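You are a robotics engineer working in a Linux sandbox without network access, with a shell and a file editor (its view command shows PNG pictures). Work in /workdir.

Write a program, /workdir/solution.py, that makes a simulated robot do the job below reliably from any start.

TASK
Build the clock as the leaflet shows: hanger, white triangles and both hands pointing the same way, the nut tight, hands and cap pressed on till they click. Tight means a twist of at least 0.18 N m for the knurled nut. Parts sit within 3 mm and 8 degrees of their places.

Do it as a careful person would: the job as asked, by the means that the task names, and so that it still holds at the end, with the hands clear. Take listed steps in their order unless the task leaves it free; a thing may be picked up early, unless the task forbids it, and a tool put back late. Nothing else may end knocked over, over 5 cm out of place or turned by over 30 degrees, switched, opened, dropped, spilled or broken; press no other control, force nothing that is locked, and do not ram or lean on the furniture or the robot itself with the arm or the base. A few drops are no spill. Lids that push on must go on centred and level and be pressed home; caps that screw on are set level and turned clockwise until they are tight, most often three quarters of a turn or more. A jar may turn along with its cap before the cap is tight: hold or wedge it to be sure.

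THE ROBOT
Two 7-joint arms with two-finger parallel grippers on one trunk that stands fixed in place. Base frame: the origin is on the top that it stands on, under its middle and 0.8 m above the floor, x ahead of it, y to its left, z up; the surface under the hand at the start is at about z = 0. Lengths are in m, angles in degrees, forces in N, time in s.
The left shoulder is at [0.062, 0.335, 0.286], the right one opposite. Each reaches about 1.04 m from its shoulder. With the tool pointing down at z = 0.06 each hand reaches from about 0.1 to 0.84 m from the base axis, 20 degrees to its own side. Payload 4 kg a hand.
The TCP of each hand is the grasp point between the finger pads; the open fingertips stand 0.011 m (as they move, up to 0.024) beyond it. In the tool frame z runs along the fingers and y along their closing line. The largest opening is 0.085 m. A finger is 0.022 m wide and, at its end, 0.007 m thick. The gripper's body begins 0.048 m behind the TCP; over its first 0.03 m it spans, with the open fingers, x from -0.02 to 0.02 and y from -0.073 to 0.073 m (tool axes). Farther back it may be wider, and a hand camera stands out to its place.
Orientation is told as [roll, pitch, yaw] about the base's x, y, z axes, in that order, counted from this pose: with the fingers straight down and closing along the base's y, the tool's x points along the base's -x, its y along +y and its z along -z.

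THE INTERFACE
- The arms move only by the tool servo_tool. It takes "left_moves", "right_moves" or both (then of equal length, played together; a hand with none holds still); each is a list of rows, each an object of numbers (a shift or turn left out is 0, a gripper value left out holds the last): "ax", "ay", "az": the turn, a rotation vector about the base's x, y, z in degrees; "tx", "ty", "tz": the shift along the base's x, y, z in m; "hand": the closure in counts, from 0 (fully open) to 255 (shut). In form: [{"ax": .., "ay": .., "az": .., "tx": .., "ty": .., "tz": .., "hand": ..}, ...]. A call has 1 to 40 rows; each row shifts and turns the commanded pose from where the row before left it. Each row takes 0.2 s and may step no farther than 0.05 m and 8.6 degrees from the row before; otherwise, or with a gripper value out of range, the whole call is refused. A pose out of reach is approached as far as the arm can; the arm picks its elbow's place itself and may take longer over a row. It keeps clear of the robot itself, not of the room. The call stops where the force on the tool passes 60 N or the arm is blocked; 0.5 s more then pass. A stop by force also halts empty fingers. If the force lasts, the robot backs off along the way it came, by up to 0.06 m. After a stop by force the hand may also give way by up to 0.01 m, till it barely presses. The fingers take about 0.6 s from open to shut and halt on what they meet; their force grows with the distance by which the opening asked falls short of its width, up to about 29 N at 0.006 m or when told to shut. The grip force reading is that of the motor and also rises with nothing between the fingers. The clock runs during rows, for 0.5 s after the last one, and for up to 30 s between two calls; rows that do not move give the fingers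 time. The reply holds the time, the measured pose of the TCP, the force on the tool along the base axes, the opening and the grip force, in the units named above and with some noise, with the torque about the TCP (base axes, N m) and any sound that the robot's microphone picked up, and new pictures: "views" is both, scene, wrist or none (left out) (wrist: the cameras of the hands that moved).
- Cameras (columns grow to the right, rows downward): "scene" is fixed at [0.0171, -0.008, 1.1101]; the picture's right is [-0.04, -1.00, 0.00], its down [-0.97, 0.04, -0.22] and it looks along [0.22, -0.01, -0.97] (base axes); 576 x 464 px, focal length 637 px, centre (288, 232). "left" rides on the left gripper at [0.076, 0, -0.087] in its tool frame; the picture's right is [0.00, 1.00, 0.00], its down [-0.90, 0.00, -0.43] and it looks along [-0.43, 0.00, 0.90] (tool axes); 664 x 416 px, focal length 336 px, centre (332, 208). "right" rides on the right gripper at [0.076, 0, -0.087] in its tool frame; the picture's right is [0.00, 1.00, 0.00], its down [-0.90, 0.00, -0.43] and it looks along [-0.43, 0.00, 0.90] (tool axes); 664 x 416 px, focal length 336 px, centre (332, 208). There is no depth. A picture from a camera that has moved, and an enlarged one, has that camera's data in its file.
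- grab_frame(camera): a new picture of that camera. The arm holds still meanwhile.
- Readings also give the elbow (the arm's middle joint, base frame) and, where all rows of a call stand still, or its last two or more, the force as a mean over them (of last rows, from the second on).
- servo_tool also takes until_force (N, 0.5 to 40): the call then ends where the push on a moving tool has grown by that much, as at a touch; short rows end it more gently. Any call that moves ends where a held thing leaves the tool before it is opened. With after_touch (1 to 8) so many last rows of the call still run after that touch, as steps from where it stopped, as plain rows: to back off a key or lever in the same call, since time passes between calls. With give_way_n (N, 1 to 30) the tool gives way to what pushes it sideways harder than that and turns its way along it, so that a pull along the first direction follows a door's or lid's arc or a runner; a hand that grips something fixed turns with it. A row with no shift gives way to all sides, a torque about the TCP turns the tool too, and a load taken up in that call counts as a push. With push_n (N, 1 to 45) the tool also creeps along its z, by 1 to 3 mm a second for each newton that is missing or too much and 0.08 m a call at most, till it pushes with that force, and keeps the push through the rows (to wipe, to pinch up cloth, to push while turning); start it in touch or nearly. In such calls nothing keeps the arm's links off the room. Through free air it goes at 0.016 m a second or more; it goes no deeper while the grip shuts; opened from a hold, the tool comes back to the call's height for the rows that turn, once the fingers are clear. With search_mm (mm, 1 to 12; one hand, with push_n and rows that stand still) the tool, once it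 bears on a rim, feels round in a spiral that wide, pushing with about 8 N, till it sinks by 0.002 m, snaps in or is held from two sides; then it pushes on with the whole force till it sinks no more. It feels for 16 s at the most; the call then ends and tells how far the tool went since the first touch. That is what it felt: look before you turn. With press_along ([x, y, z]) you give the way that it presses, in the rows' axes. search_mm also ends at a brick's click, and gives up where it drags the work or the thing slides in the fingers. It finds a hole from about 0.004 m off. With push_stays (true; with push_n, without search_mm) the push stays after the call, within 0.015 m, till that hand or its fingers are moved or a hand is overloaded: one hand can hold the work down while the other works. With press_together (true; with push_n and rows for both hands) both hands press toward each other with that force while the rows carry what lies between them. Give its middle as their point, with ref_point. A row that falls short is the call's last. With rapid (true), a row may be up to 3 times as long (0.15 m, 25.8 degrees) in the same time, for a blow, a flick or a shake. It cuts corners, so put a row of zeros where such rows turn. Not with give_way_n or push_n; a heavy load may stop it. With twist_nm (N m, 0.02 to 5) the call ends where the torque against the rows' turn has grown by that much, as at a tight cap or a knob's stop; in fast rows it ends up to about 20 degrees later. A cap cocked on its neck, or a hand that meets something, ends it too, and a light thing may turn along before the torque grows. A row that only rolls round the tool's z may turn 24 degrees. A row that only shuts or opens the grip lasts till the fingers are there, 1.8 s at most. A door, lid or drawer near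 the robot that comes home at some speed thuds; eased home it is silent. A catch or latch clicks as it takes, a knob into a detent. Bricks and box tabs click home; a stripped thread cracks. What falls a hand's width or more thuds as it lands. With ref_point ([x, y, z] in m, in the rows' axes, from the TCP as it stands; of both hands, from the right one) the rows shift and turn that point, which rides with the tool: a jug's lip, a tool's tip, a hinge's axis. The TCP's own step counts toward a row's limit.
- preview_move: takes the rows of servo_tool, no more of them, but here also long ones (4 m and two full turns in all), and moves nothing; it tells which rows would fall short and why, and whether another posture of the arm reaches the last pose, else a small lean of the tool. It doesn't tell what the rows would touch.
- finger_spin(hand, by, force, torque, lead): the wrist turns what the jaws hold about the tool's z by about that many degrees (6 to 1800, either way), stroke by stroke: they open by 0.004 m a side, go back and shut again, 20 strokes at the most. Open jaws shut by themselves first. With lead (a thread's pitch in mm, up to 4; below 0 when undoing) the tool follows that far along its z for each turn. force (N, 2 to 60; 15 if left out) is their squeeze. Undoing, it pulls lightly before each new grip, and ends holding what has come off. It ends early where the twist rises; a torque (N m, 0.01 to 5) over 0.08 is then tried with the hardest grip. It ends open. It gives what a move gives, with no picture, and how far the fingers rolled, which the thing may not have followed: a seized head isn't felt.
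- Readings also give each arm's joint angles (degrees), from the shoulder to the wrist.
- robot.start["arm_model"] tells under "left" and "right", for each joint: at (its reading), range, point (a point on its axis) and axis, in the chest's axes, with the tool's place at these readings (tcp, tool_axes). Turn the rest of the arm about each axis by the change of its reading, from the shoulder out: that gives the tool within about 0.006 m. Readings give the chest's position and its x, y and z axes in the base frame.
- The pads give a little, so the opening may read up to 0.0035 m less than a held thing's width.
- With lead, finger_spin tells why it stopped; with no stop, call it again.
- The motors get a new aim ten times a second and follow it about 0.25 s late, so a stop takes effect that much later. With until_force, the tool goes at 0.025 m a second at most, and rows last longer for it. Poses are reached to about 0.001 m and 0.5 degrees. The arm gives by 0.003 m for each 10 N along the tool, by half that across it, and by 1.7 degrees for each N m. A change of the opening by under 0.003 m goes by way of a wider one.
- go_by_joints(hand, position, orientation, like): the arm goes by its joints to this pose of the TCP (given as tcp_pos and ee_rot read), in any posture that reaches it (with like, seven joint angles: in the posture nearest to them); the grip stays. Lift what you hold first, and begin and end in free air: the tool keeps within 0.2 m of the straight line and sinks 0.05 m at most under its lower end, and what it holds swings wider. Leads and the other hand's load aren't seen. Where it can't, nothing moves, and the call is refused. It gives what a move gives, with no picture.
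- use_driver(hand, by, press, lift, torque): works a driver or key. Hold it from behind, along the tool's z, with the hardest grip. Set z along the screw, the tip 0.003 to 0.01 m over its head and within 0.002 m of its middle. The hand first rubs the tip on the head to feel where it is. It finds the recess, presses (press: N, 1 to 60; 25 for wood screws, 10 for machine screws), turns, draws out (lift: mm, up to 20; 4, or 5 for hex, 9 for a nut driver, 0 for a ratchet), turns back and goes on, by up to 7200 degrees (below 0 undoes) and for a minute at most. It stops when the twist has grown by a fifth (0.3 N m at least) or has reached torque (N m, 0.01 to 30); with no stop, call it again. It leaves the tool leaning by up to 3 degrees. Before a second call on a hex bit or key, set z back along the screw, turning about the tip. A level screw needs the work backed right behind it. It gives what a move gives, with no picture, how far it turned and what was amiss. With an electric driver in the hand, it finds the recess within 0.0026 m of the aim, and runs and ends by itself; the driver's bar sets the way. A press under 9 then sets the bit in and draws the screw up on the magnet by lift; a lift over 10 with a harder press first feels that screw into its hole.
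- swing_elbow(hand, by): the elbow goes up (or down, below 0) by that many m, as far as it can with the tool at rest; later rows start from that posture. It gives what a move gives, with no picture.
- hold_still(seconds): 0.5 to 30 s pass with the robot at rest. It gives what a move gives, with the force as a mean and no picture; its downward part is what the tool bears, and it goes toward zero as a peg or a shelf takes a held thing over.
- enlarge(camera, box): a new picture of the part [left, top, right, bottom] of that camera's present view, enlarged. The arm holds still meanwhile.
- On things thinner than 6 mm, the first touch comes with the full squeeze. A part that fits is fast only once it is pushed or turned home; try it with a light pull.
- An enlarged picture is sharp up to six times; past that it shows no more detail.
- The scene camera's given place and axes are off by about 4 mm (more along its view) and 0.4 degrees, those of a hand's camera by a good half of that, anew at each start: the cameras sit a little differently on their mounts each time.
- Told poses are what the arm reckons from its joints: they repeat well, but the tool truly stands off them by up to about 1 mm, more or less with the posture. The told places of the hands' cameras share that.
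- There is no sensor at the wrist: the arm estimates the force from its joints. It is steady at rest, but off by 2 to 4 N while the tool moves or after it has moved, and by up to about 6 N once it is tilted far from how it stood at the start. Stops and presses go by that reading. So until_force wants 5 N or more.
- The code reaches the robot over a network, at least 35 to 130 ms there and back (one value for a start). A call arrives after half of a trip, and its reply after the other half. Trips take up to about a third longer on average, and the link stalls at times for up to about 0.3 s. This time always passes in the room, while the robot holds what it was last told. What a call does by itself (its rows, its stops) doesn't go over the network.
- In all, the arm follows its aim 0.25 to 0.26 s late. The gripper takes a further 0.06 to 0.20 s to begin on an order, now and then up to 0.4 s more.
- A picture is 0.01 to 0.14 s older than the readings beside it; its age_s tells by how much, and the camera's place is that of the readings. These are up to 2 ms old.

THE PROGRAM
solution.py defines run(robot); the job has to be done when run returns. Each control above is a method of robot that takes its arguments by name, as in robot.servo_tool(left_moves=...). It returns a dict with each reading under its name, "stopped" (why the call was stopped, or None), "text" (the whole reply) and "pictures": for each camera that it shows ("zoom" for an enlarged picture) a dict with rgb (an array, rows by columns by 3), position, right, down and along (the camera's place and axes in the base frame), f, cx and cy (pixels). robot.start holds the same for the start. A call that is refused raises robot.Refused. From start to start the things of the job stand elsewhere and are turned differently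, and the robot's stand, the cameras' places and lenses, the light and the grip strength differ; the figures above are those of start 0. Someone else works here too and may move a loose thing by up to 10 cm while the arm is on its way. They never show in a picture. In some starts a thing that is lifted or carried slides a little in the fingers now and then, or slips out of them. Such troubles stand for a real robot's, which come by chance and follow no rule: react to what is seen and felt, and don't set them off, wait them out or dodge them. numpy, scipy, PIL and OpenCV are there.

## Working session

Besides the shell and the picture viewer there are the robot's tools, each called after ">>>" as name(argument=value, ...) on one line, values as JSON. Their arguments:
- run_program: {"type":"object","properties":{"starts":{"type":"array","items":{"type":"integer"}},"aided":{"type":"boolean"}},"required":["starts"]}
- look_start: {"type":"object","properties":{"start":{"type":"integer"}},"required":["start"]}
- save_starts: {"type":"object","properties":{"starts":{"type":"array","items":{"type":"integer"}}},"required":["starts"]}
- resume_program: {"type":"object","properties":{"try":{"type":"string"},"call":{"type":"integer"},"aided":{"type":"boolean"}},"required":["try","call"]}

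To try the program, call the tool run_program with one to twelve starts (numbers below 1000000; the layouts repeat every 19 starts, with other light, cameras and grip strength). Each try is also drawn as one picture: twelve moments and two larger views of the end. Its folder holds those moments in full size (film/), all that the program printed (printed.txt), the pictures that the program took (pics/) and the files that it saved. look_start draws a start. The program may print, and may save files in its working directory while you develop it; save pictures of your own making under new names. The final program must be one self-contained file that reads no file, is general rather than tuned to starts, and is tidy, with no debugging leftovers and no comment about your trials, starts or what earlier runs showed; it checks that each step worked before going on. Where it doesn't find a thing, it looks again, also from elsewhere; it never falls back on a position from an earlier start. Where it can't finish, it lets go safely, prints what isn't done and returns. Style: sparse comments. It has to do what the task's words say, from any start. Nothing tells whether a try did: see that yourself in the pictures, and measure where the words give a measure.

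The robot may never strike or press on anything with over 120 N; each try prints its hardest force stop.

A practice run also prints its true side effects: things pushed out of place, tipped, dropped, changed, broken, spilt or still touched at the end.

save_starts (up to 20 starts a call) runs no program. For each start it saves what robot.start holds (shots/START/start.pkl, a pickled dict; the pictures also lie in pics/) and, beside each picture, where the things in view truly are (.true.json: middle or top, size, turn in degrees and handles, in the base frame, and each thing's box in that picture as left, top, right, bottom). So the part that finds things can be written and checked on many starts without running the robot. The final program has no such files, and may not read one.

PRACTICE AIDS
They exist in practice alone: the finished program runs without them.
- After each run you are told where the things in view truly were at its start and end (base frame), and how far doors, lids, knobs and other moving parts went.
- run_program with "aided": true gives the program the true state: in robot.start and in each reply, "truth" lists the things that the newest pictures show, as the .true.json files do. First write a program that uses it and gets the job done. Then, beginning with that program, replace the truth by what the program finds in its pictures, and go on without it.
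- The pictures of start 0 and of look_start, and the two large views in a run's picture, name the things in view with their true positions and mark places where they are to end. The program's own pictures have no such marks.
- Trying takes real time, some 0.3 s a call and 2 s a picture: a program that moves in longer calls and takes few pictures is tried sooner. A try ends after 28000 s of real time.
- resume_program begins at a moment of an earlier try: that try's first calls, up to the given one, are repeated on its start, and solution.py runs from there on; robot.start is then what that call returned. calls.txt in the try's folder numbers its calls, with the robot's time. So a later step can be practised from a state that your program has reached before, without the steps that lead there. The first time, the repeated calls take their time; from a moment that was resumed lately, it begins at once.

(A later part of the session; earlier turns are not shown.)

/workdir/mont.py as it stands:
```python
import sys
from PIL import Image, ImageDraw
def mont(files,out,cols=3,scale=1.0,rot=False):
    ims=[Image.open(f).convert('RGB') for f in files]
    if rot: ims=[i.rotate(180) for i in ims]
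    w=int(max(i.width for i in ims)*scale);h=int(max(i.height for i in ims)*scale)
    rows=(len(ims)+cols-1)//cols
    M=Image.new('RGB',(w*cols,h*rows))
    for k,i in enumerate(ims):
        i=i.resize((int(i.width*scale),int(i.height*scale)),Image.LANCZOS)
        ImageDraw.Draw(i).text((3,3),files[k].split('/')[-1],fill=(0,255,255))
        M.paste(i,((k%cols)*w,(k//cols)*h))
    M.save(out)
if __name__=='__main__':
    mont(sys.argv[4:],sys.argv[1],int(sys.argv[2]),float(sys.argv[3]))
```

View /workdir/v/a.png

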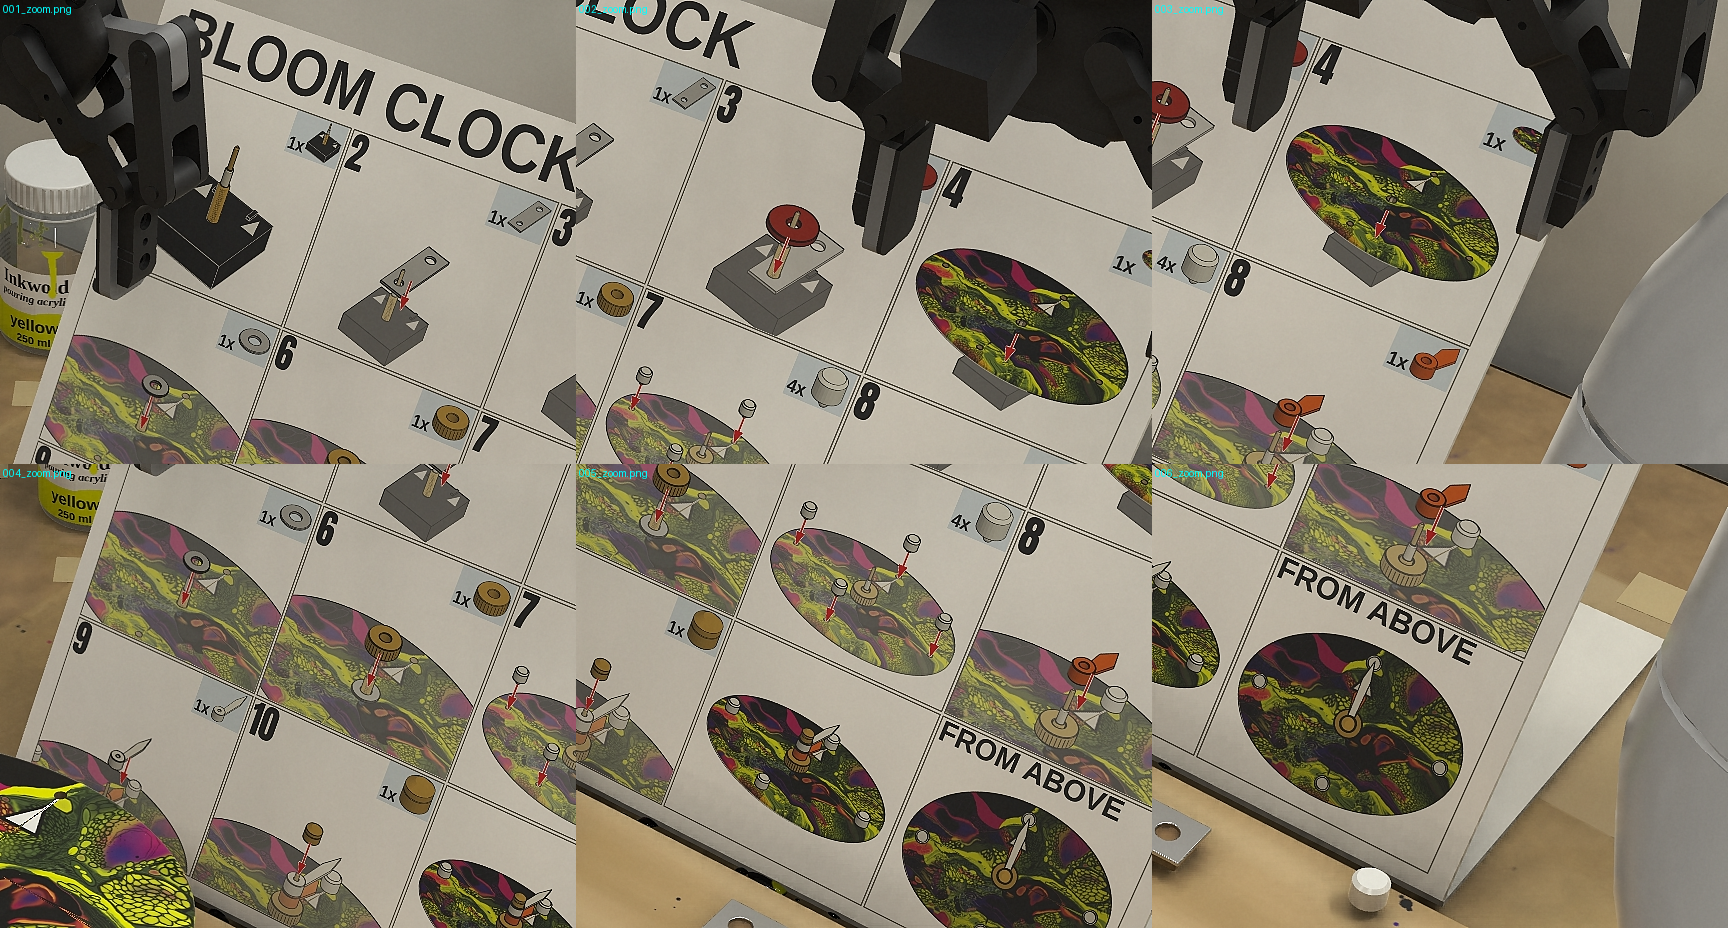

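View /workdir/v/b.png

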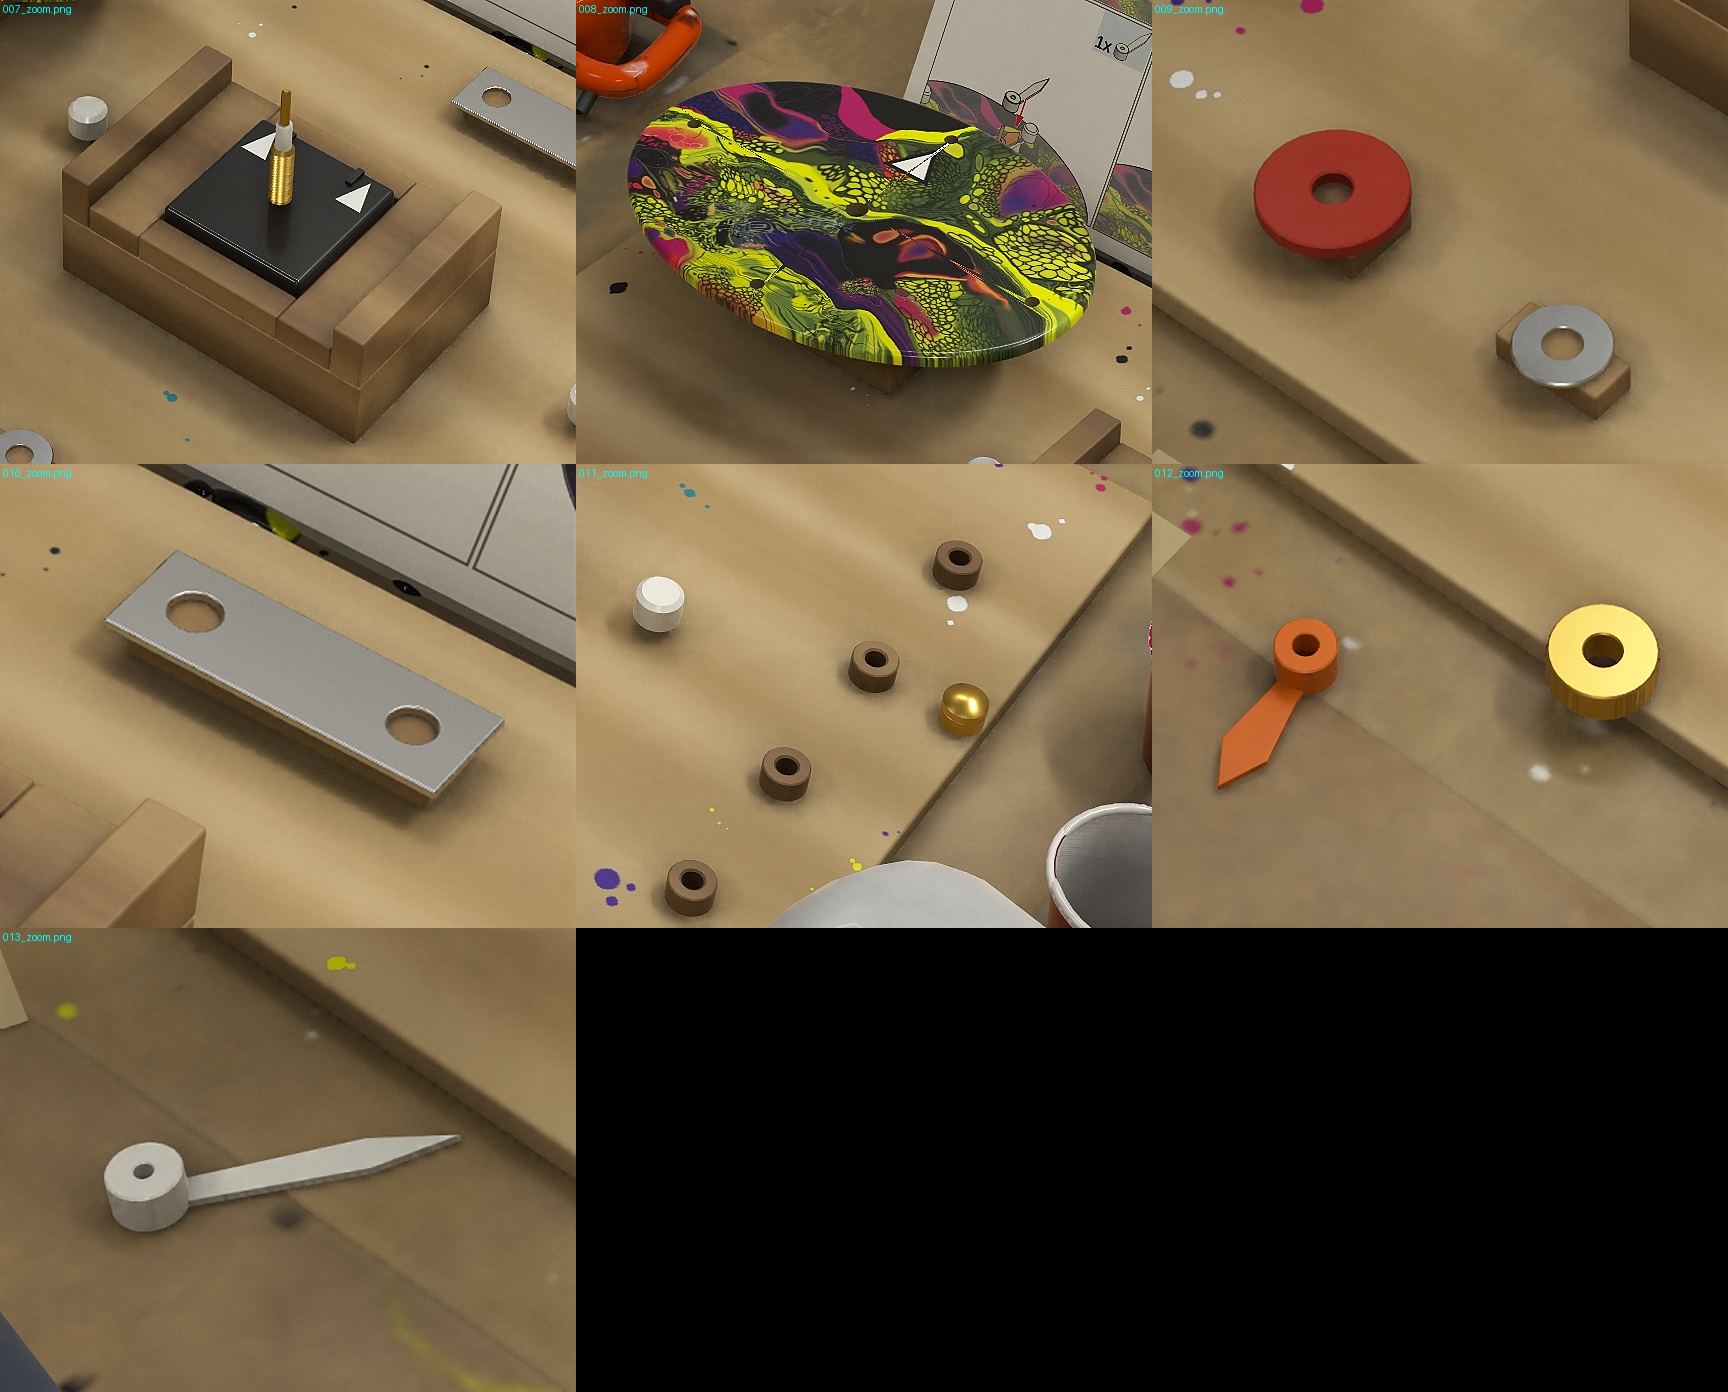

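```bash
cd /workdir
cat > dev.py <<'EOF'
import numpy as np, pickle, math
from scipy.spatial.transform import Rotation as Rot
np.set_printoptions(precision=4,suppress=True,linewidth=150)
R0=np.diag([-1.,1,-1])
def rpy(r,p,y): return Rot.from_euler('xyz',[r,p,y],degrees=True).as_matrix()@R0
def torpy(R): return Rot.from_matrix(R@R0).as_euler('xyz',degrees=True)
class B:
    def __init__(s,robot):
        s.r=robot; s.st=dict(robot.start); s.truth=robot.start.get('truth')
    def call(s,name,**k):
        r=getattr(s.r,name)(**k)
        s.st.update({a:b for a,b in r.items()}); s.last=r
        if r.get('stopped'): print('STOPPED',name,r['stopped'])
        return r
    def p(s,h): return np.array(s.st[h+'_tcp_pos'])
    def R(s,h): return rpy(*s.st[h+'_ee_rot'])
    def q(s,h): return np.array(s.st[h+'_joint angles'])
    def F(s,h): return np.array(s.st[h+'_ft_force'])
    def rows(s,h,p,R=None,step=0.04,ang=8,n=None,hand=None):
        d=np.array(p)-s.p(h)
        w=np.zeros(3) if R is None else Rot.from_matrix(R@s.R(h).T).as_rotvec(degrees=True)
        n=n or max(1,math.ceil(np.linalg.norm(d)/step),math.ceil(np.linalg.norm(w)/ang))
        row=dict(zip(['tx','ty','tz','ax','ay','az'],map(float,np.r_[d,w]/n)))
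        if hand is not None: row['hand']=hand
        return [dict(row) for _ in range(n)]
    def move(s,h,p,R=None,step=0.04,hand=None,**k):
        rows=s.rows(h,p,R,step,hand=hand)
        for i in range(0,len(rows),40):
            r=s.call('servo_tool',**{h+'_moves':rows[i:i+40]},**k)
        return r
    def grip(s,h,c,n=1):
        return s.call('servo_tool',**{h+'_moves':[{'hand':c}]*n})
    def show(s,h,t=''):
        print(t,h,'t',s.st['clock'],'p',s.p(h),'rot',s.st[h+'_ee_rot'],'F',s.F(h),'T',s.st[h+'_wrist_torque'],'gap',s.st[h+'_finger_gap'],'g',s.st[h+'_grasp_force'],'q',s.q(h))
    def pic(s,c): return s.call('grab_frame',camera=c)['pictures'][c]
    def zoom(s,c,box): return s.call('enlarge',camera=c,box=[float(b) for b in box])['pictures']['zoom']
    def find(s,name): return [t for t in s.truth if t['name']==name]
def proj(c,P):
    d=np.asarray(P)-c['position']; z=d@c['along']
    return np.stack([c['cx']+c['f']*(d@c['right'])/z,c['cy']+c['f']*(d@c['down'])/z],-1)
EOF
cat > solution.py <<'EOF'
import sys,os,time
sys.path.insert(0,'/workdir')
from dev import *
def run(robot):
    print(os.getcwd())
    b=B(robot)
    M=np.array([0.335,-0.01,0.08])
    t=time.time()
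    b.move('left',[0.35,0.35,0.3]); b.show('left'); print(time.time()-t); print(b.last['text']); print(b.last.keys())
    h='right'
    def look(P,dz,yaw=0,z=6,off=(0,0,0)):
        t=time.time()
        b.move(h,np.array(P)+[0,0,dz]+off,rpy(0,0,yaw)); b.show(h)
        t1=time.time()
        c=b.pic(h); u=proj(c,P)
        t2=time.time()
        w,hh=332/z,208/z
        b.zoom(h,[u[0]-w,u[1]-hh,u[0]+w,u[1]+hh])
        print('times',t1-t,t2-t1,time.time()-t2)
    look(M,0.15,z=4)
    look(M,0.05,z=3)
    look(M,0.05,yaw=90,z=3)
    look([0.335,-0.01,0.08],0.15,yaw=0)
    look([0.4,0.19,0.065],0.12,yaw=0,z=1.5,off=(0,0,0))
    look([0.453,-0.045,0.019],0.12,yaw=0,z=3,off=(-0.04,0,0))
    look([0.217,0.07,0.021],0.05,yaw=0,z=4)
    look([0.217,0.005,0.019],0.05,yaw=0,z=4)
    look([0.182,-0.11,0.018],0.05,yaw=0,z=4)
    b.move(h,[0.2,-0.1,0.15])
    r=robot.preview_move(right_moves=[{'tx':-0.1,'ty':0.1,'tz':-0.13}]); print(r)
    r=robot.preview_move(right_moves=[{'az':-90}]); print(r)
    r=robot.preview_move(right_moves=[{'az':90}]); print(r)
    r=robot.preview_move(right_moves=[{'az':90},{'az':90},{'az':90},{'az':90}]); print(r)
    b.pic('scene')
EOF
```

```text
(no output)
```

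>>> run_program(starts=[6], aided=true)

```text
start 6: the program ran to its end; ended at 27 s after 34 calls; force stops 0; side effects: none; picture: runs/005_start6/film.png
truly, at the start (base frame, m): clock hanger middle [0.453, -0.045, 0.018], turned 0.0 degrees; rubber washer middle [0.217, 0.07, 0.019], turned -90.0 degrees; poured clock face middle [0.4, 0.19, 0.062], turned -90.0 degrees; steel washer middle [0.217, 0.005, 0.018], turned -90.0 degrees; hour stud middle [0.474, -0.141, 0.017], turned -20.0 degrees; hour stud middle [0.351, -0.126, 0.017], turned 14.0 degrees; hour stud middle [0.269, 0.13, 0.017], turned 97.0 degrees; hour stud middle [0.351, 0.086, 0.017], turned -78.0 degrees; knurled nut middle [0.182, -0.11, 0.014], turned 151.0 degrees; hour hand middle [0.129, -0.055, 0.005], turned 99.0 degrees; minute hand middle [0.146, 0.201, 0.005], turned -125.0 degrees; centre cap middle [0.377, -0.213, 0.015], turned -4.0 degrees; clock leaflet middle [0.595, 0.05, 0.133], turned -90.0 degrees; clock kit board middle [0.335, 0.04, 0.03], turned -90.0 degrees; clock movement middle [0.335, -0.01, 0.07], turned -90.0 degrees; cup of magenta paint middle [0.416, -0.272, 0.024], turned -90.0 degrees
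truly, at the end (base frame, m): clock hanger middle [0.453, -0.045, 0.018], turned 0.0 degrees; rubber washer middle [0.217, 0.07, 0.019], turned -90.0 degrees; poured clock face middle [0.4, 0.19, 0.062], turned -90.0 degrees; steel washer middle [0.217, 0.005, 0.018], turned -90.0 degrees; hour stud middle [0.474, -0.141, 0.017], turned -20.0 degrees; hour stud middle [0.351, -0.126, 0.017], turned 14.0 degrees; hour stud middle [0.269, 0.13, 0.017], turned 97.0 degrees; hour stud middle [0.351, 0.086, 0.017], turned -78.0 degrees; knurled nut middle [0.182, -0.11, 0.014], turned 151.0 degrees; hour hand middle [0.129, -0.055, 0.005], turned 99.0 degrees; minute hand middle [0.146, 0.201, 0.005], turned -125.0 degrees; centre cap middle [0.377, -0.213, 0.015], turned -4.0 degrees; clock movement middle [0.335, -0.01, 0.07], turned -90.0 degrees; spare paint cup middle [0.257, -0.289, 0.024], turned -90.0 degrees; clock kit board middle [0.335, 0.04, 0.03], turned -90.0 degrees; cup of white paint middle [0.328, -0.286, 0.024], turned -50.0 degrees
truly, parts that move: blower switch slides from 0 (shut) to 9 (open) mm: 0 at the start, 0 to 0 on the way, 0 at the end
and would fall short': 'row 2, 3, 4 (row 2: joint 6, 7 at its end (1 is at the shoulder); short by 0.002 m and 24.0 degrees; another posture of the arm reaches the last pose)', 'truth': [{'name': 'clock hanger', 'centre': [0.453, -0.045, 0.018], 'size': [0.024, 0.07, 0.002], 'yaw': 0.0, 'tilt': 0, 'foot_top_z': [0.017, 0.019]}, {'name': 'rubber washer', 'centre': [0.217, 0.07, 0.019], 'size': [0.034, 0.034, 0.004], 'yaw': -90.0, 'tilt': 0, 'foot_top_z': [0.017, 0.021]}, {'name': 'poured clock face', 'centre': [0.4, 0.19, 0.062], 'size': [0.21, 0.144, 0.006], 'yaw': -90.0, 'tilt': 0, 'foot_top_z': [0.059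, 0.065]}, {'name': 'steel washer', 'centre': [0.217, 0.005, 0.018], 'size': [0.022, 0.022, 0.002], 'yaw': -90.0, 'tilt': 0, 'foot_top_z': [0.017, 0.019]}, {'name': 'hour stud', 'centre': [0.474, -0.141, 0.017], 'size': [0.014, 0.014, 0.016], 'yaw': -20.0, 'tilt': 0, 'foot_top_z': [0.009, 0.025]}, {'name': 'hour stud', 'centre': [0.351, -0.126, 0.017], 'size': [0.014, 0.014, 0.016], 'yaw': 14.0, 'tilt': 0, 'foot_top_z': [0.009, 0.025]}, {'name': 'hour stud', 'centre': [0.269, 0.13, 0.017], 'size': [0.014, 0.014, 0.016], 'yaw': 97.0, 'tilt': 0, 'foot_top_z': [0.009, 0.025]}, {'name': 'hour stud', 'centre': [0.351, 0.086, 0.017], 'size': [0.014, 0.014, 0.016], 'yaw': -78.0, 'tilt': 0, 'foot_top_z': [0.009, 0.025]}, {'name': 'knurled nut', 'centre': [0.182, -0.11, 0.014], 'size': [0.026, 0.026, 0.009], 'yaw': 151.0, 'tilt': 0, 'foot_top_z': [0.009, 0.018]}, {'name': 'hour hand', 'centre': [0.129, -0.055, 0.005], 'size': [0.015, 0.046, 0.01], 'yaw': 99.0, 'tilt': 0, 'foot_top_z': [0.0, 0.01]}, {'name': 'minute hand', 'centre': [0.146, 0.201, 0.005], 'size': [0.015, 0.068, 0.01], 'yaw': -125.0, 'tilt': 0, 'foot_top_z': [0.0, 0.01]}, {'name': 'centre cap', 'centre': [0.377, -0.213, 0.015], 'size': [0.013, 0.013, 0.011], 'yaw': -4.0, 'tilt': 0, 'foot_top_z': [0.009, 0.02]}, {'name': 'clock movement', 'centre': [0.335, -0.01, 0.07], 'size': [0.056, 0.056, 0.066], 'yaw': -90.0, 'tilt': 0, 'foot_top_z': [0.037, 0.103]}, {'name': 'spare paint cup', 'centre': [0.257, -0.289, 0.024], 'size': [0.048, 0.046, 0.048], 'yaw': -90.0, 'tilt': 0, 'foot_top_z': [0.0, 0.048]}, {'name': 'clock kit board', 'centre': [0.335, 0.04, 0.03], 'size': [0.52, 0.31, 0.059], 'yaw': -90.0, 'tilt': 0, 'foot_top_z': [0.0, 0.059]}, {'name': 'cup of white paint', 'centre': [0.328, -0.286, 0.024], 'size': [0.048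, 0.046, 0.048], 'yaw': -50.0, 'tilt': 0, 'foot_top_z': [0.0, 0.048]}], 'pictures': {}}
```

```bash
cd /workdir; cut -c1-420 runs/005_start6/printed.txt; ls runs/005_start6/pics/*.png; python3 mont.py v/a.png 3 1 $(ls runs/005_start6/pics/*.png | tail -n +4| head -9); python3 mont.py v/b.png 3 1 $(ls runs/005_start6/pics/*.png | tail -n +13)
```

```text
/workdir/runs/005_start6
 left t 3.6 p [0.3499 0.3502 0.2998] rot [0.0, 0.0, 0.0] F [ 0.8 -1.9 -1.2] T [0.37, 0.15, -0.06] gap 0.0851 g 0.1 q [-86.2   7.9 -88.5 107.5   8.3  72.5 175.2]
4.114642143249512
clock: 3.6
left_tcp_pos: [0.3499, 0.3502, 0.2998]
left_ee_rot: [0.0, 0.0, 0.0]
left_ft_force: [0.8, -1.9, -1.2]
left_wrist_torque: [0.37, 0.15, -0.06]
left_finger_gap: 0.0851
left_grasp_force: 0.1
left_joint angles: [-86.2, 7.9, -88.5, 107.5, 8.3, 72.5, 175.2]
left_elbow: [0.0521, 0.3818, 0.7029]
right_tcp_pos: [0.4306, -0.1626, 0.3381]
right_ee_rot: [0.0, 0.0, -0.1]
right_ft_force: [-0.4, -0.1, 0.3]
right_wrist_torque: [0.15, 0.01, 0.06]
right_finger_gap: 0.0851
right_grasp_force: 0.2
right_joint angles: [-9.8, 18.9, -47.6, 84.4, 13.9, 82.8, 141.9]
right_elbow: [0.188, -0.36, 0.6859]
left joints allow a turn about the tool's z of: [70.0, -360.0]
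chest position: [0.0001, 0.0002, 0.2856]
chest axes: [[1.0, 0.0, 0.0], [0.0, 1.0, 0.0], [0.0, 0.0, 1.0]]
dict_keys(['stopped', 'text', 'clock', 'left_tcp_pos', 'left_ee_rot', 'left_ft_force', 'left_wrist_torque', 'left_finger_gap', 'left_grasp_force', 'left_joint angles', 'left_elbow', 'right_tcp_pos', 'right_ee_rot', 'right_ft_force', 'right_wrist_torque', 'right_finger_gap', 'right_grasp_force', 'right_joint angles', 'right_elbow', "left joints allow a turn about the tool's z of", 'chest position', 'chest axes', 'trut
 right t 5.5 p [ 0.335  -0.0097  0.2301] rot [-0.1, -0.1, -0.1] F [-0.3  0.4 -0.6] T [0.09, 0.01, -0.05] gap 0.0851 g 0.0 q [ 17.4  26.6 -46.4  96.1  20.9  66.3 110.6]
times 2.376218795776367 1.8558695316314697 0.842756986618042
 right t 7.0 p [ 0.3343 -0.0103  0.1297] rot [-0.1, 0.0, -0.1] F [0.4 0.1 0.3] T [0.12, -0.01, 0.08] gap 0.0851 g 0.1 q [ 21.5  34.5 -41.  105.3  28.6  51.  103.7]
times 1.3288931846618652 1.1054112911224365 0.7880432605743408
 right t 10.2 p [ 0.3365 -0.0106  0.1299] rot [0.3, -0.1, 90.5] F [-0.5  0.7 -1.3] T [0.1, 0.01, 0.0] gap 0.0851 g 0.0 q [  7.6  49.5 -70.5 104.5  51.4  65.7 174.2]
times 3.633223533630371 1.2214305400848389 0.8359518051147461
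 right t 13.4 p [ 0.3351 -0.0108  0.2297] rot [-0.1, 0.2, -0.4] F [ 0.   0.9 -0.6] T [-0.08, 0.01, 0.08] gap 0.0851 g 0.0 q [ 11.6  30.6 -57.1  95.8  27.1  68.9 104.5]
times 3.10974383354187 1.5940532684326172 0.7662034034729004
 right t 16.2 p [0.4001 0.1904 0.1862] rot [0.0, 0.1, 0.2] F [0.  1.  0.5] T [0.02, -0.03, 0.03] gap 0.0851 g 0.1 q [ 40.1  55.4 -45.9  53.1  36.5  83.2 104.7]
times 2.5201709270477295 1.1509816646575928 0.9804461002349854
 right t 19.1 p [ 0.4121 -0.0442  0.1377] rot [0.1, 0.0, -0.2] F [ 0.2 -0.4 -1.2] T [0.35, 0.14, 0.03] gap 0.0851 g 0.1 q [  7.3  41.  -51.1  98.4  36.6  58.8 108.5]
times 2.737987518310547 1.4725382328033447 0.6740126609802246
 right t 21.9 p [0.2178 0.0689 0.0721] rot [0.0, -0.1, 0.2] F [-1.3 -0.2 -0.9] T [0.25, -0.18, -0.05] gap 0.0851 g 0.1 q [ 39.8  43.4 -43.9 107.1  41.1  46.7  74.6]
times 2.861422061920166 1.0664761066436768 0.7960700988769531
 right t 23.9 p [0.217  0.0063 0.0689] rot [0.0, -0.1, 0.2] F [-0.4 -0.3 -0.2] T [0.17, -0.02, 0.0] gap 0.0851 g 0.1 q [ 34.3  38.8 -44.  118.2  42.7  40.1  73.8]
times 1.751690149307251 1.0985498428344727 0.782583475112915
 right t 25.5 p [ 0.1812 -0.1106  0.0679] rot [0.1, -0.1, -0.3] F [-0.8 -0.8 -0.2] T [0.19, 0.04, 0.09] gap 0.0851 g 0.1 q [ 28.4  28.5 -42.4 139.7  47.4  26.1  68.2]
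times 1.3829460144042969 1.414722204208374 0.7457406520843506
{'stopped': None, 'text': "right hand would fall short: row 1 (row 1: the arm would meet the robot's body; short by 0.013 m and 0.0 degrees; no clear posture reaches the last pose from here; it does with the tool turned by [-11.0, 11.0, 0.0] degrees about the base axes)", 'right hand would fall short': "row 1 (row 1: the arm would meet the robot's body; short by 0.013 m and 0.0 degrees; no clear posture reaches the l
{'stopped': None, 'text': 'every row is in reach', 'every row is in reach': '', 'truth': [{'name': 'clock hanger', 'centre': [0.453, -0.045, 0.018], 'size': [0.024, 0.07, 0.002], 'yaw': 0.0, 'tilt': 0, 'foot_top_z': [0.017, 0.019]}, {'name': 'rubber washer', 'centre': [0.217, 0.07, 0.019], 'size': [0.034, 0.034, 0.004], 'yaw': -90.0, 'tilt': 0, 'foot_top_z': [0.017, 0.021]}, {'name': 'poured clock face', 'centre': [0
{'stopped': None, 'text': 'every row is in reach', 'every row is in reach': '', 'truth': [{'name': 'clock hanger', 'centre': [0.453, -0.045, 0.018], 'size': [0.024, 0.07, 0.002], 'yaw': 0.0, 'tilt': 0, 'foot_top_z': [0.017, 0.019]}, {'name': 'rubber washer', 'centre': [0.217, 0.07, 0.019], 'size': [0.034, 0.034, 0.004], 'yaw': -90.0, 'tilt': 0, 'foot_top_z': [0.017, 0.021]}, {'name': 'poured clock face', 'centre': [0
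{'stopped': None, 'text': 'right hand would fall short: row 2, 3, 4 (row 2: joint 6, 7 at its end (1 is at the shoulder); short by 0.002 m and 24.0 degrees; another posture of the arm reaches the last pose)', 'right hand would fall short': 'row 2, 3, 4 (row 2: joint 6, 7 at its end (1 is at the shoulder); short by 0.002 m and 24.0 degrees; another posture of the arm reaches the last pose)', 'truth': [{'name': 'clock 
runs/005_start6/pics/000_left.png
runs/005_start6/pics/000_right.png
runs/005_start6/pics/000_scene.png
runs/005_start6/pics/004_right.png
runs/005_start6/pics/005_zoom.png
runs/005_start6/pics/007_right.png
runs/005_start6/pics/008_zoom.png
runs/005_start6/pics/010_right.png
runs/005_start6/pics/011_zoom.png
runs/005_start6/pics/014_right.png
runs/005_start6/pics/015_zoom.png
runs/005_start6/pics/017_right.png
runs/005_start6/pics/018_zoom.png
runs/005_start6/pics/021_right.png
runs/005_start6/pics/022_zoom.png
runs/005_start6/pics/024_right.png
runs/005_start6/pics/025_zoom.png
runs/005_start6/pics/027_right.png
runs/005_start6/pics/028_zoom.png
runs/005_start6/pics/031_right.png
runs/005_start6/pics/032_zoom.png
runs/005_start6/pics/038_scene.png
```

View /workdir/v/a.png

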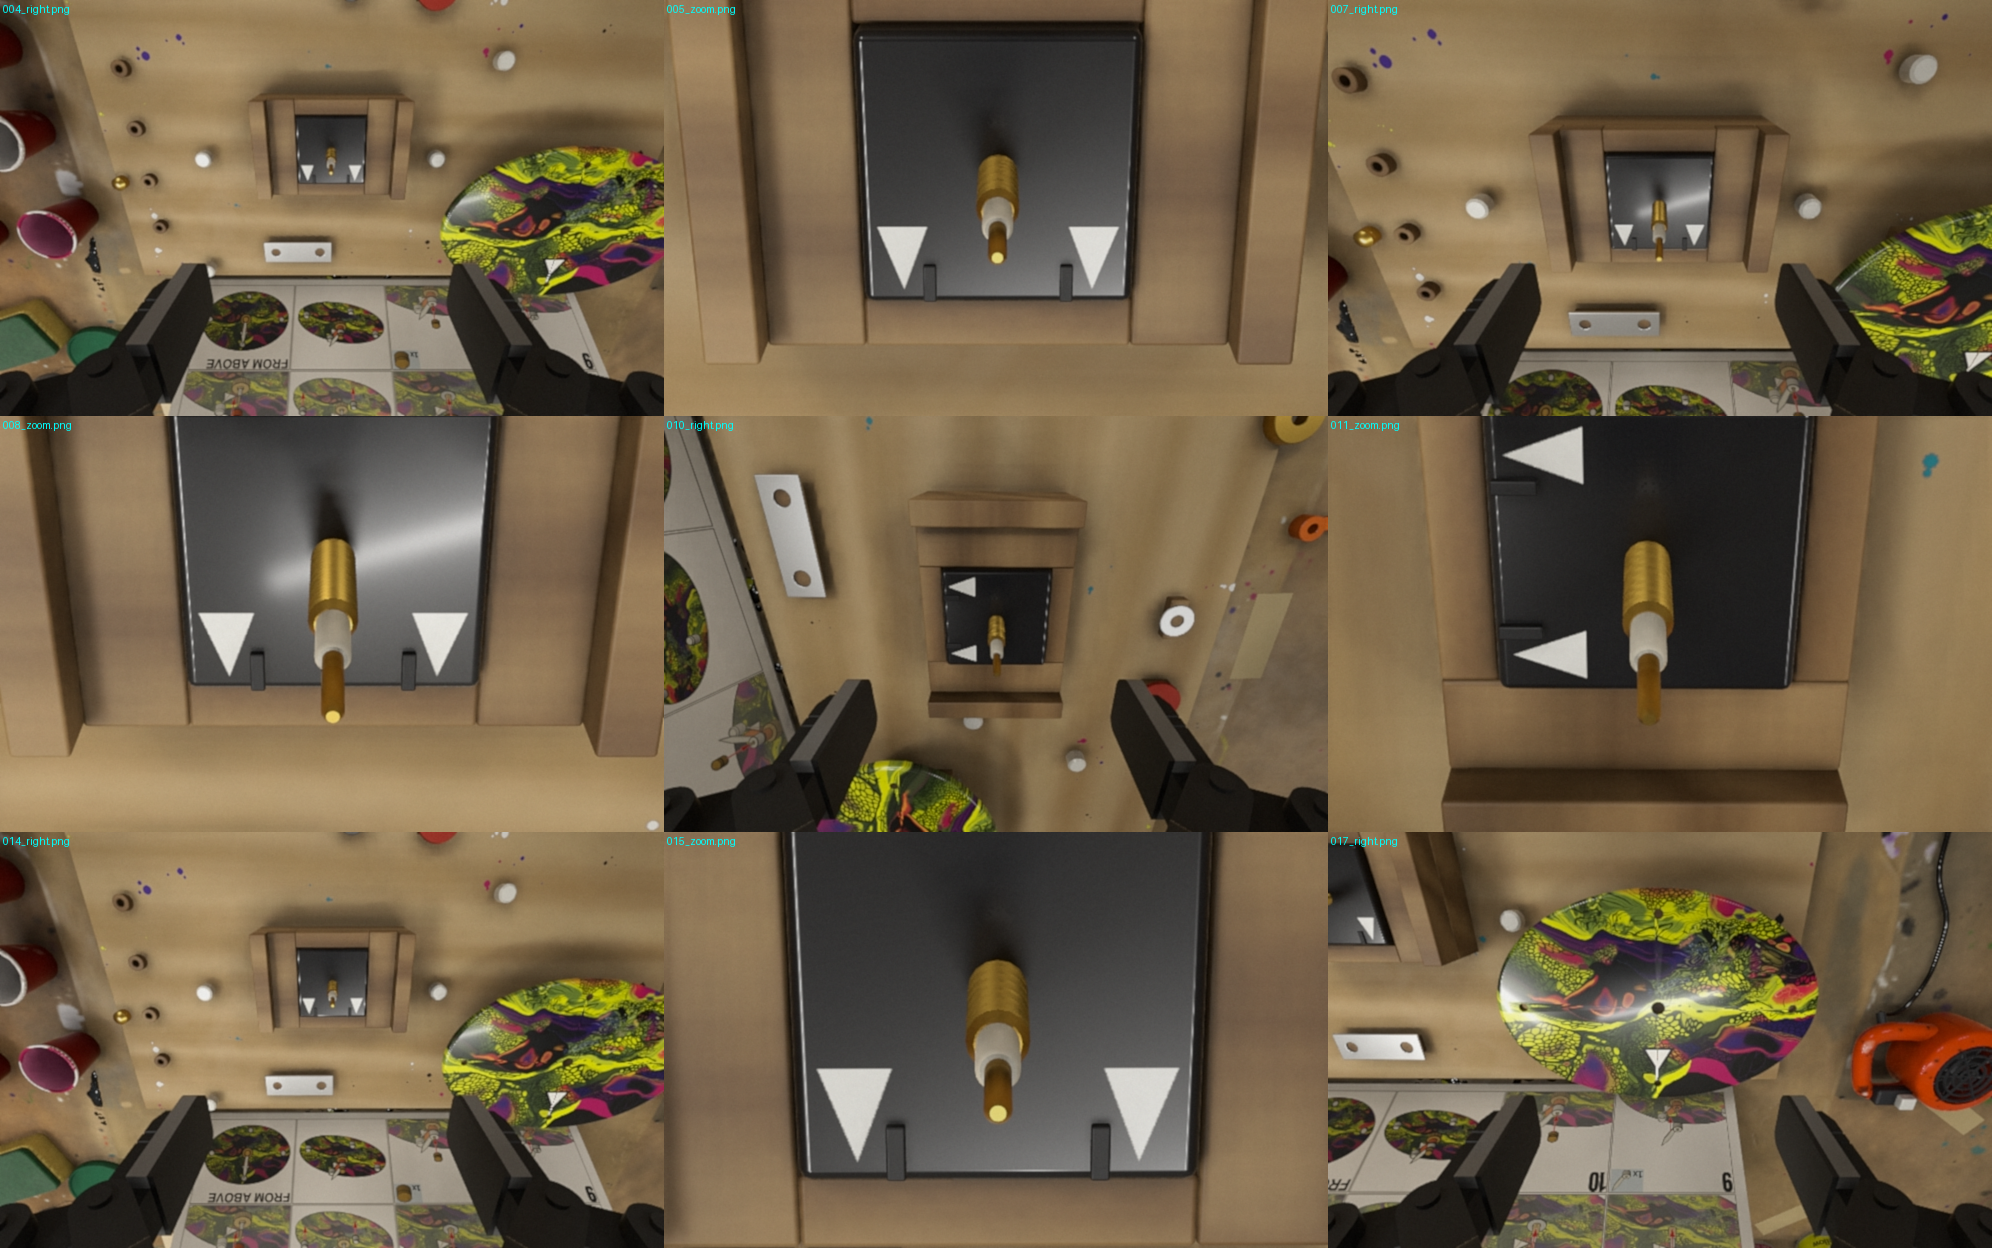

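View /workdir/v/b.png

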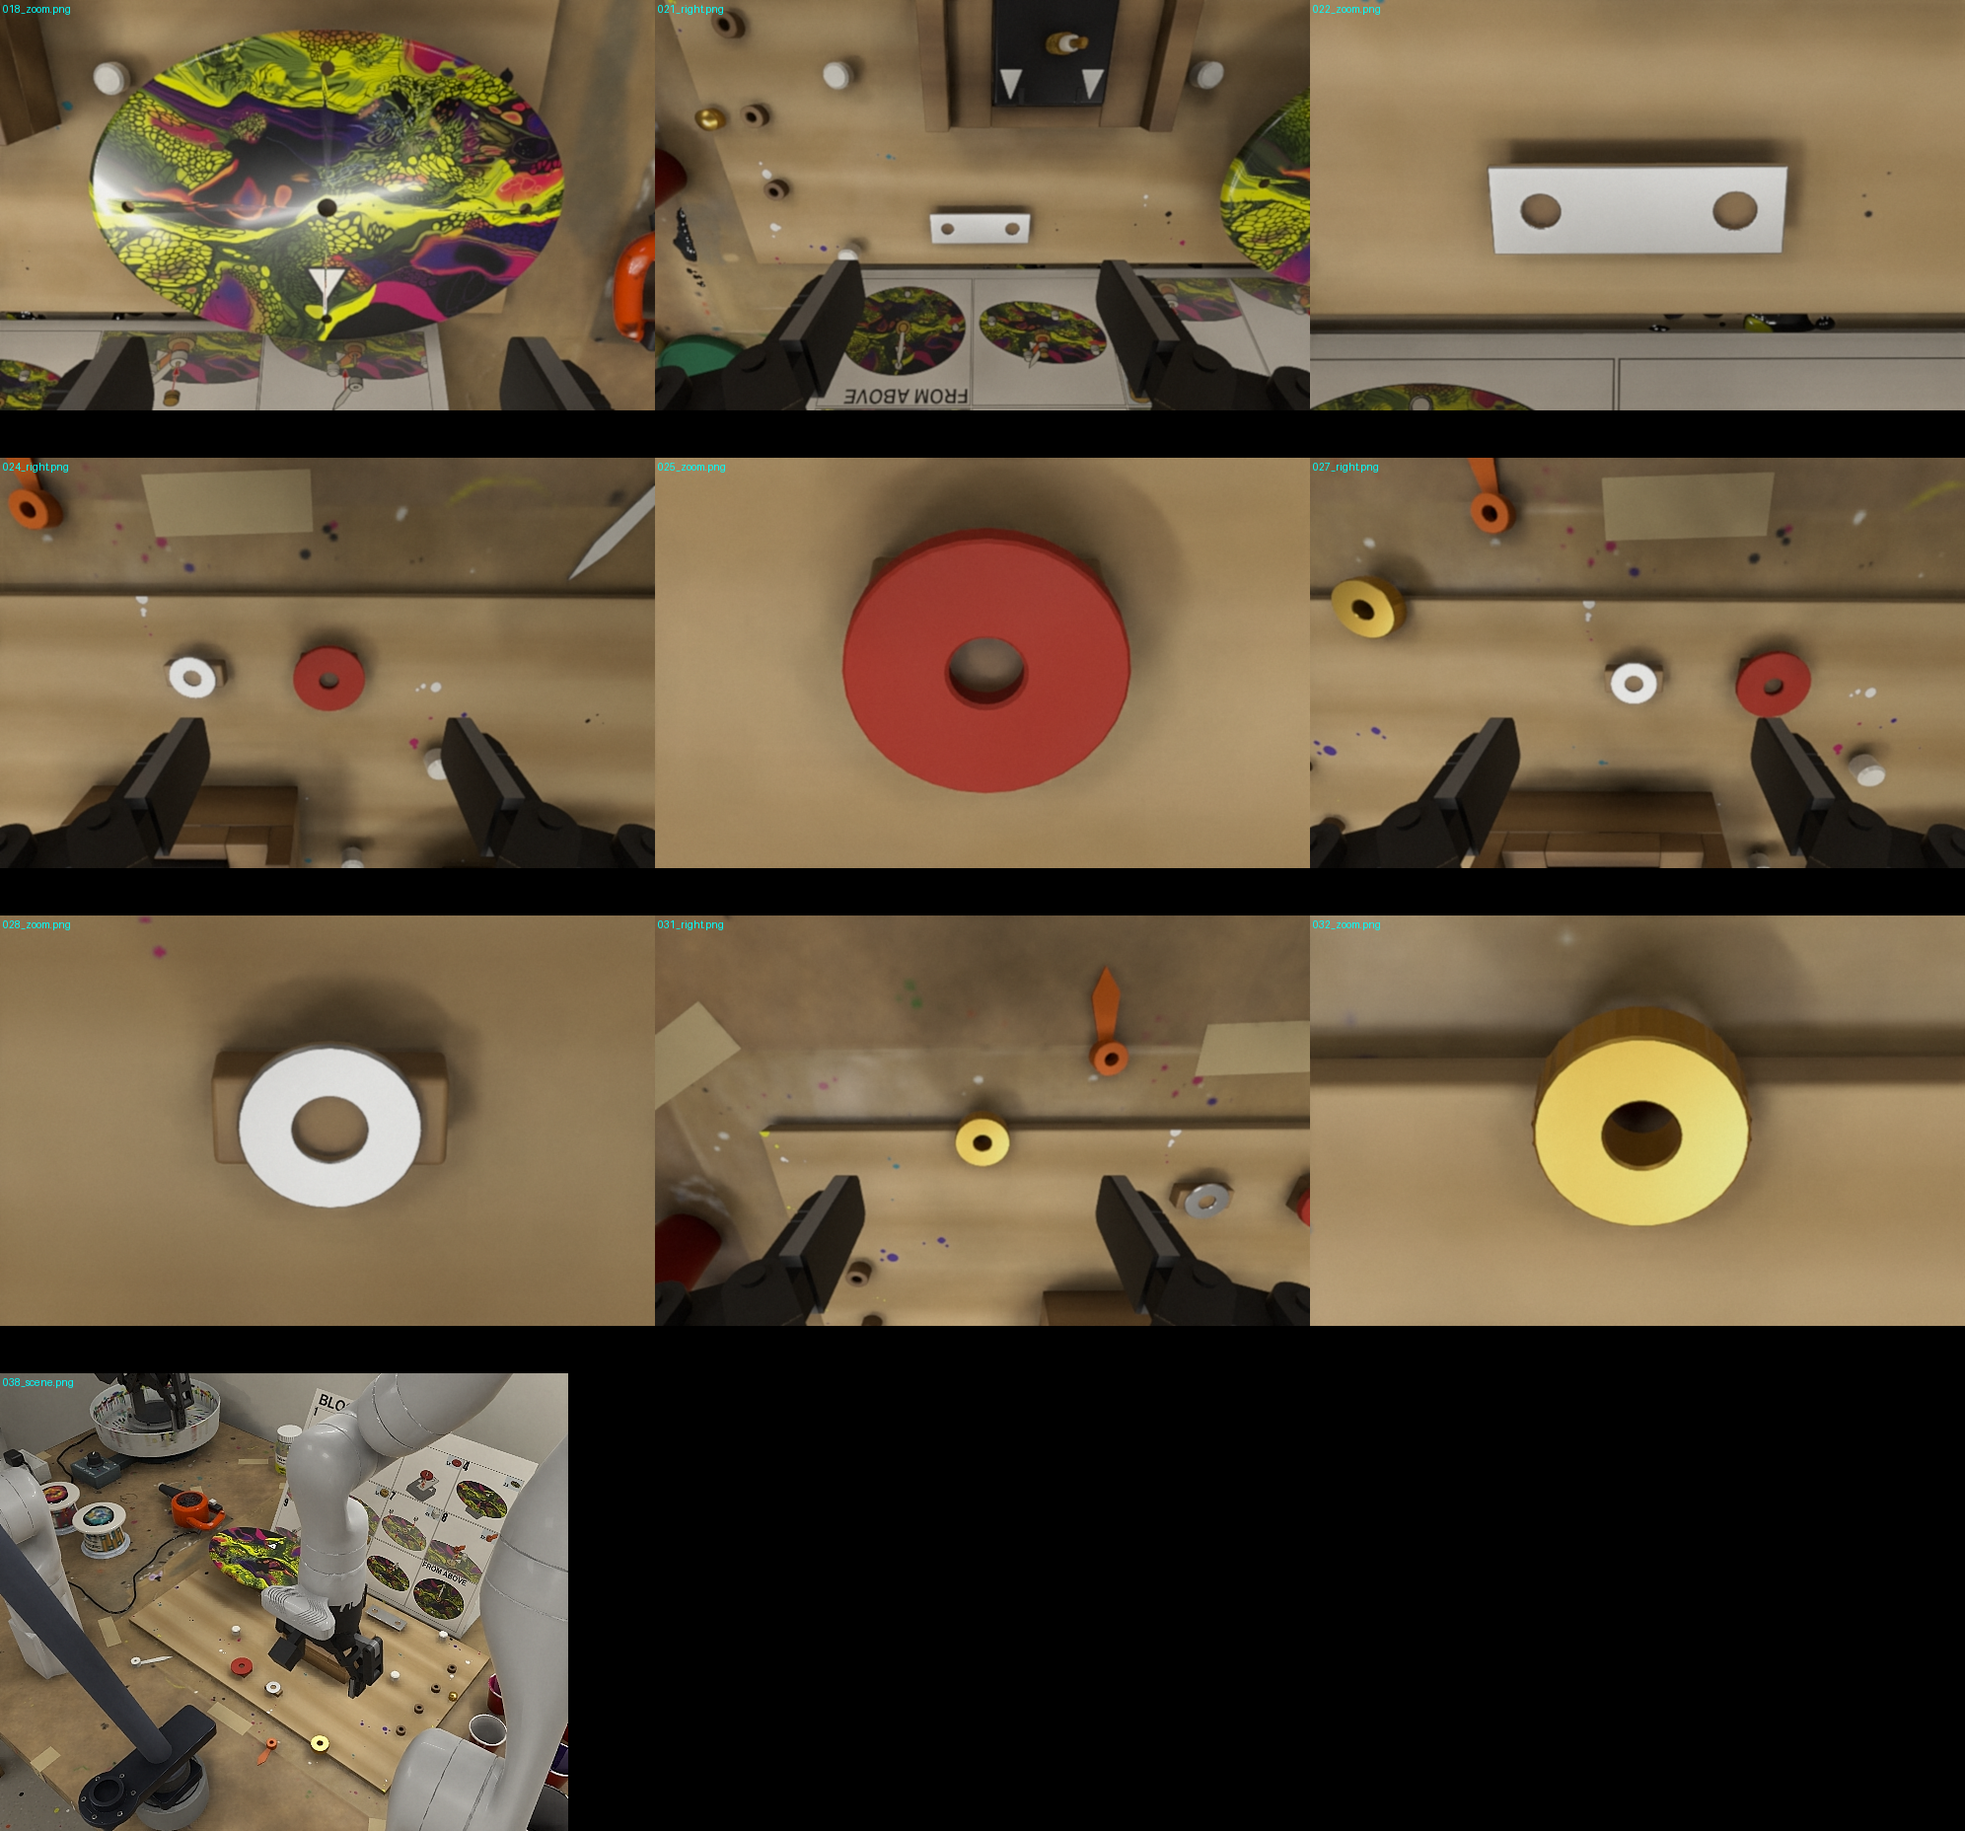

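```bash
cd /workdir; cat > tl.py <<'EOF'
import json,numpy as np,cv2
from PIL import Image
np.set_printoptions(precision=4,suppress=True,linewidth=150)
def load(path):
    path=path.replace('.png','').replace('.json','')
    c={k:(np.array(v) if isinstance(v,list) else v) for k,v in json.load(open(path+'.json')).items()}
    c['rgb']=np.array(Image.open(path+'.png').convert('RGB'))
    return c
def proj(c,P):
    d=np.asarray(P)-c['position']; z=d@c['along']
    return np.stack([c['cx']+c['f']*(d@c['right'])/z,c['cy']+c['f']*(d@c['down'])/z],-1)
def ray(c,u,v):
    d=c['along']+(u-c['cx'])/c['f']*c['right']+(v-c['cy'])/c['f']*c['down']; return d/np.linalg.norm(d)
def onz(c,u,v,z):
    d=ray(c,u,v); return c['position']+d*(z-c['position'][2])/d[2]
def rect(c,o,ex,ey,half,res,grid=0.005):
    n=int(2*half[0]/res);m=int(2*half[1]/res)
    a=(np.arange(n)+.5)*res-half[0];b=(np.arange(m)+.5)*res-half[1]
    P=np.array(o)+a[None,:,None]*np.array(ex)+b[:,None,None]*np.array(ey)
    uv=proj(c,P).astype(np.float32)-0.5
    im=cv2.remap(c['rgb'],uv[...,0],uv[...,1],cv2.INTER_LINEAR)
    if grid:
        ov=im.copy()
        for k in range(-40,41):
            x=int((k*grid+half[0])/res);y=int((k*grid+half[1])/res)
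            col=(0,255,255) if k==0 else (0,0,255)
            cv2.line(ov,(x,0),(x,m),col);cv2.line(ov,(0,y),(n,y),col)
        im=cv2.addWeighted(im,.7,ov,.3,0)
    return im
def save(ims,out,cols=3):
    h=max(i.shape[0] for i in ims);w=max(i.shape[1] for i in ims)
    cols=min(cols,len(ims));rows=(len(ims)+cols-1)//cols
    M=np.zeros((rows*h,cols*w,3),np.uint8)
    for k,i in enumerate(ims):
        if i.ndim==2: i=np.dstack([i]*3)
        M[(k//cols)*h:(k//cols)*h+i.shape[0],(k%cols)*w:(k%cols)*w+i.shape[1]]=i
    Image.fromarray(M).save(out)
EOF
python3 - <<'EOF'
from tl import *
d='runs/005_start6/pics/'
ims=[]
ims.append(rect(load(d+'008_zoom'),[.335,-.01,.053],[0,1,0],[1,0,0],(.035,.035),.0001))
ims.append(rect(load(d+'008_zoom'),[.335,-.01,.08],[0,1,0],[0,0,-1],(.035,.035),.0001))
ims.append(rect(load(d+'022_zoom'),[.453,-.045,.019],[0,1,0],[1,0,0],(.04,.02),.000115))
ims.append(rect(load(d+'018_zoom'),[.4,.19,.065],[0,1,0],[1,0,0],(.11,.08),.0003,0.01))
save(ims,'v/a.png',2)
EOF
```

```text
(no output)
```

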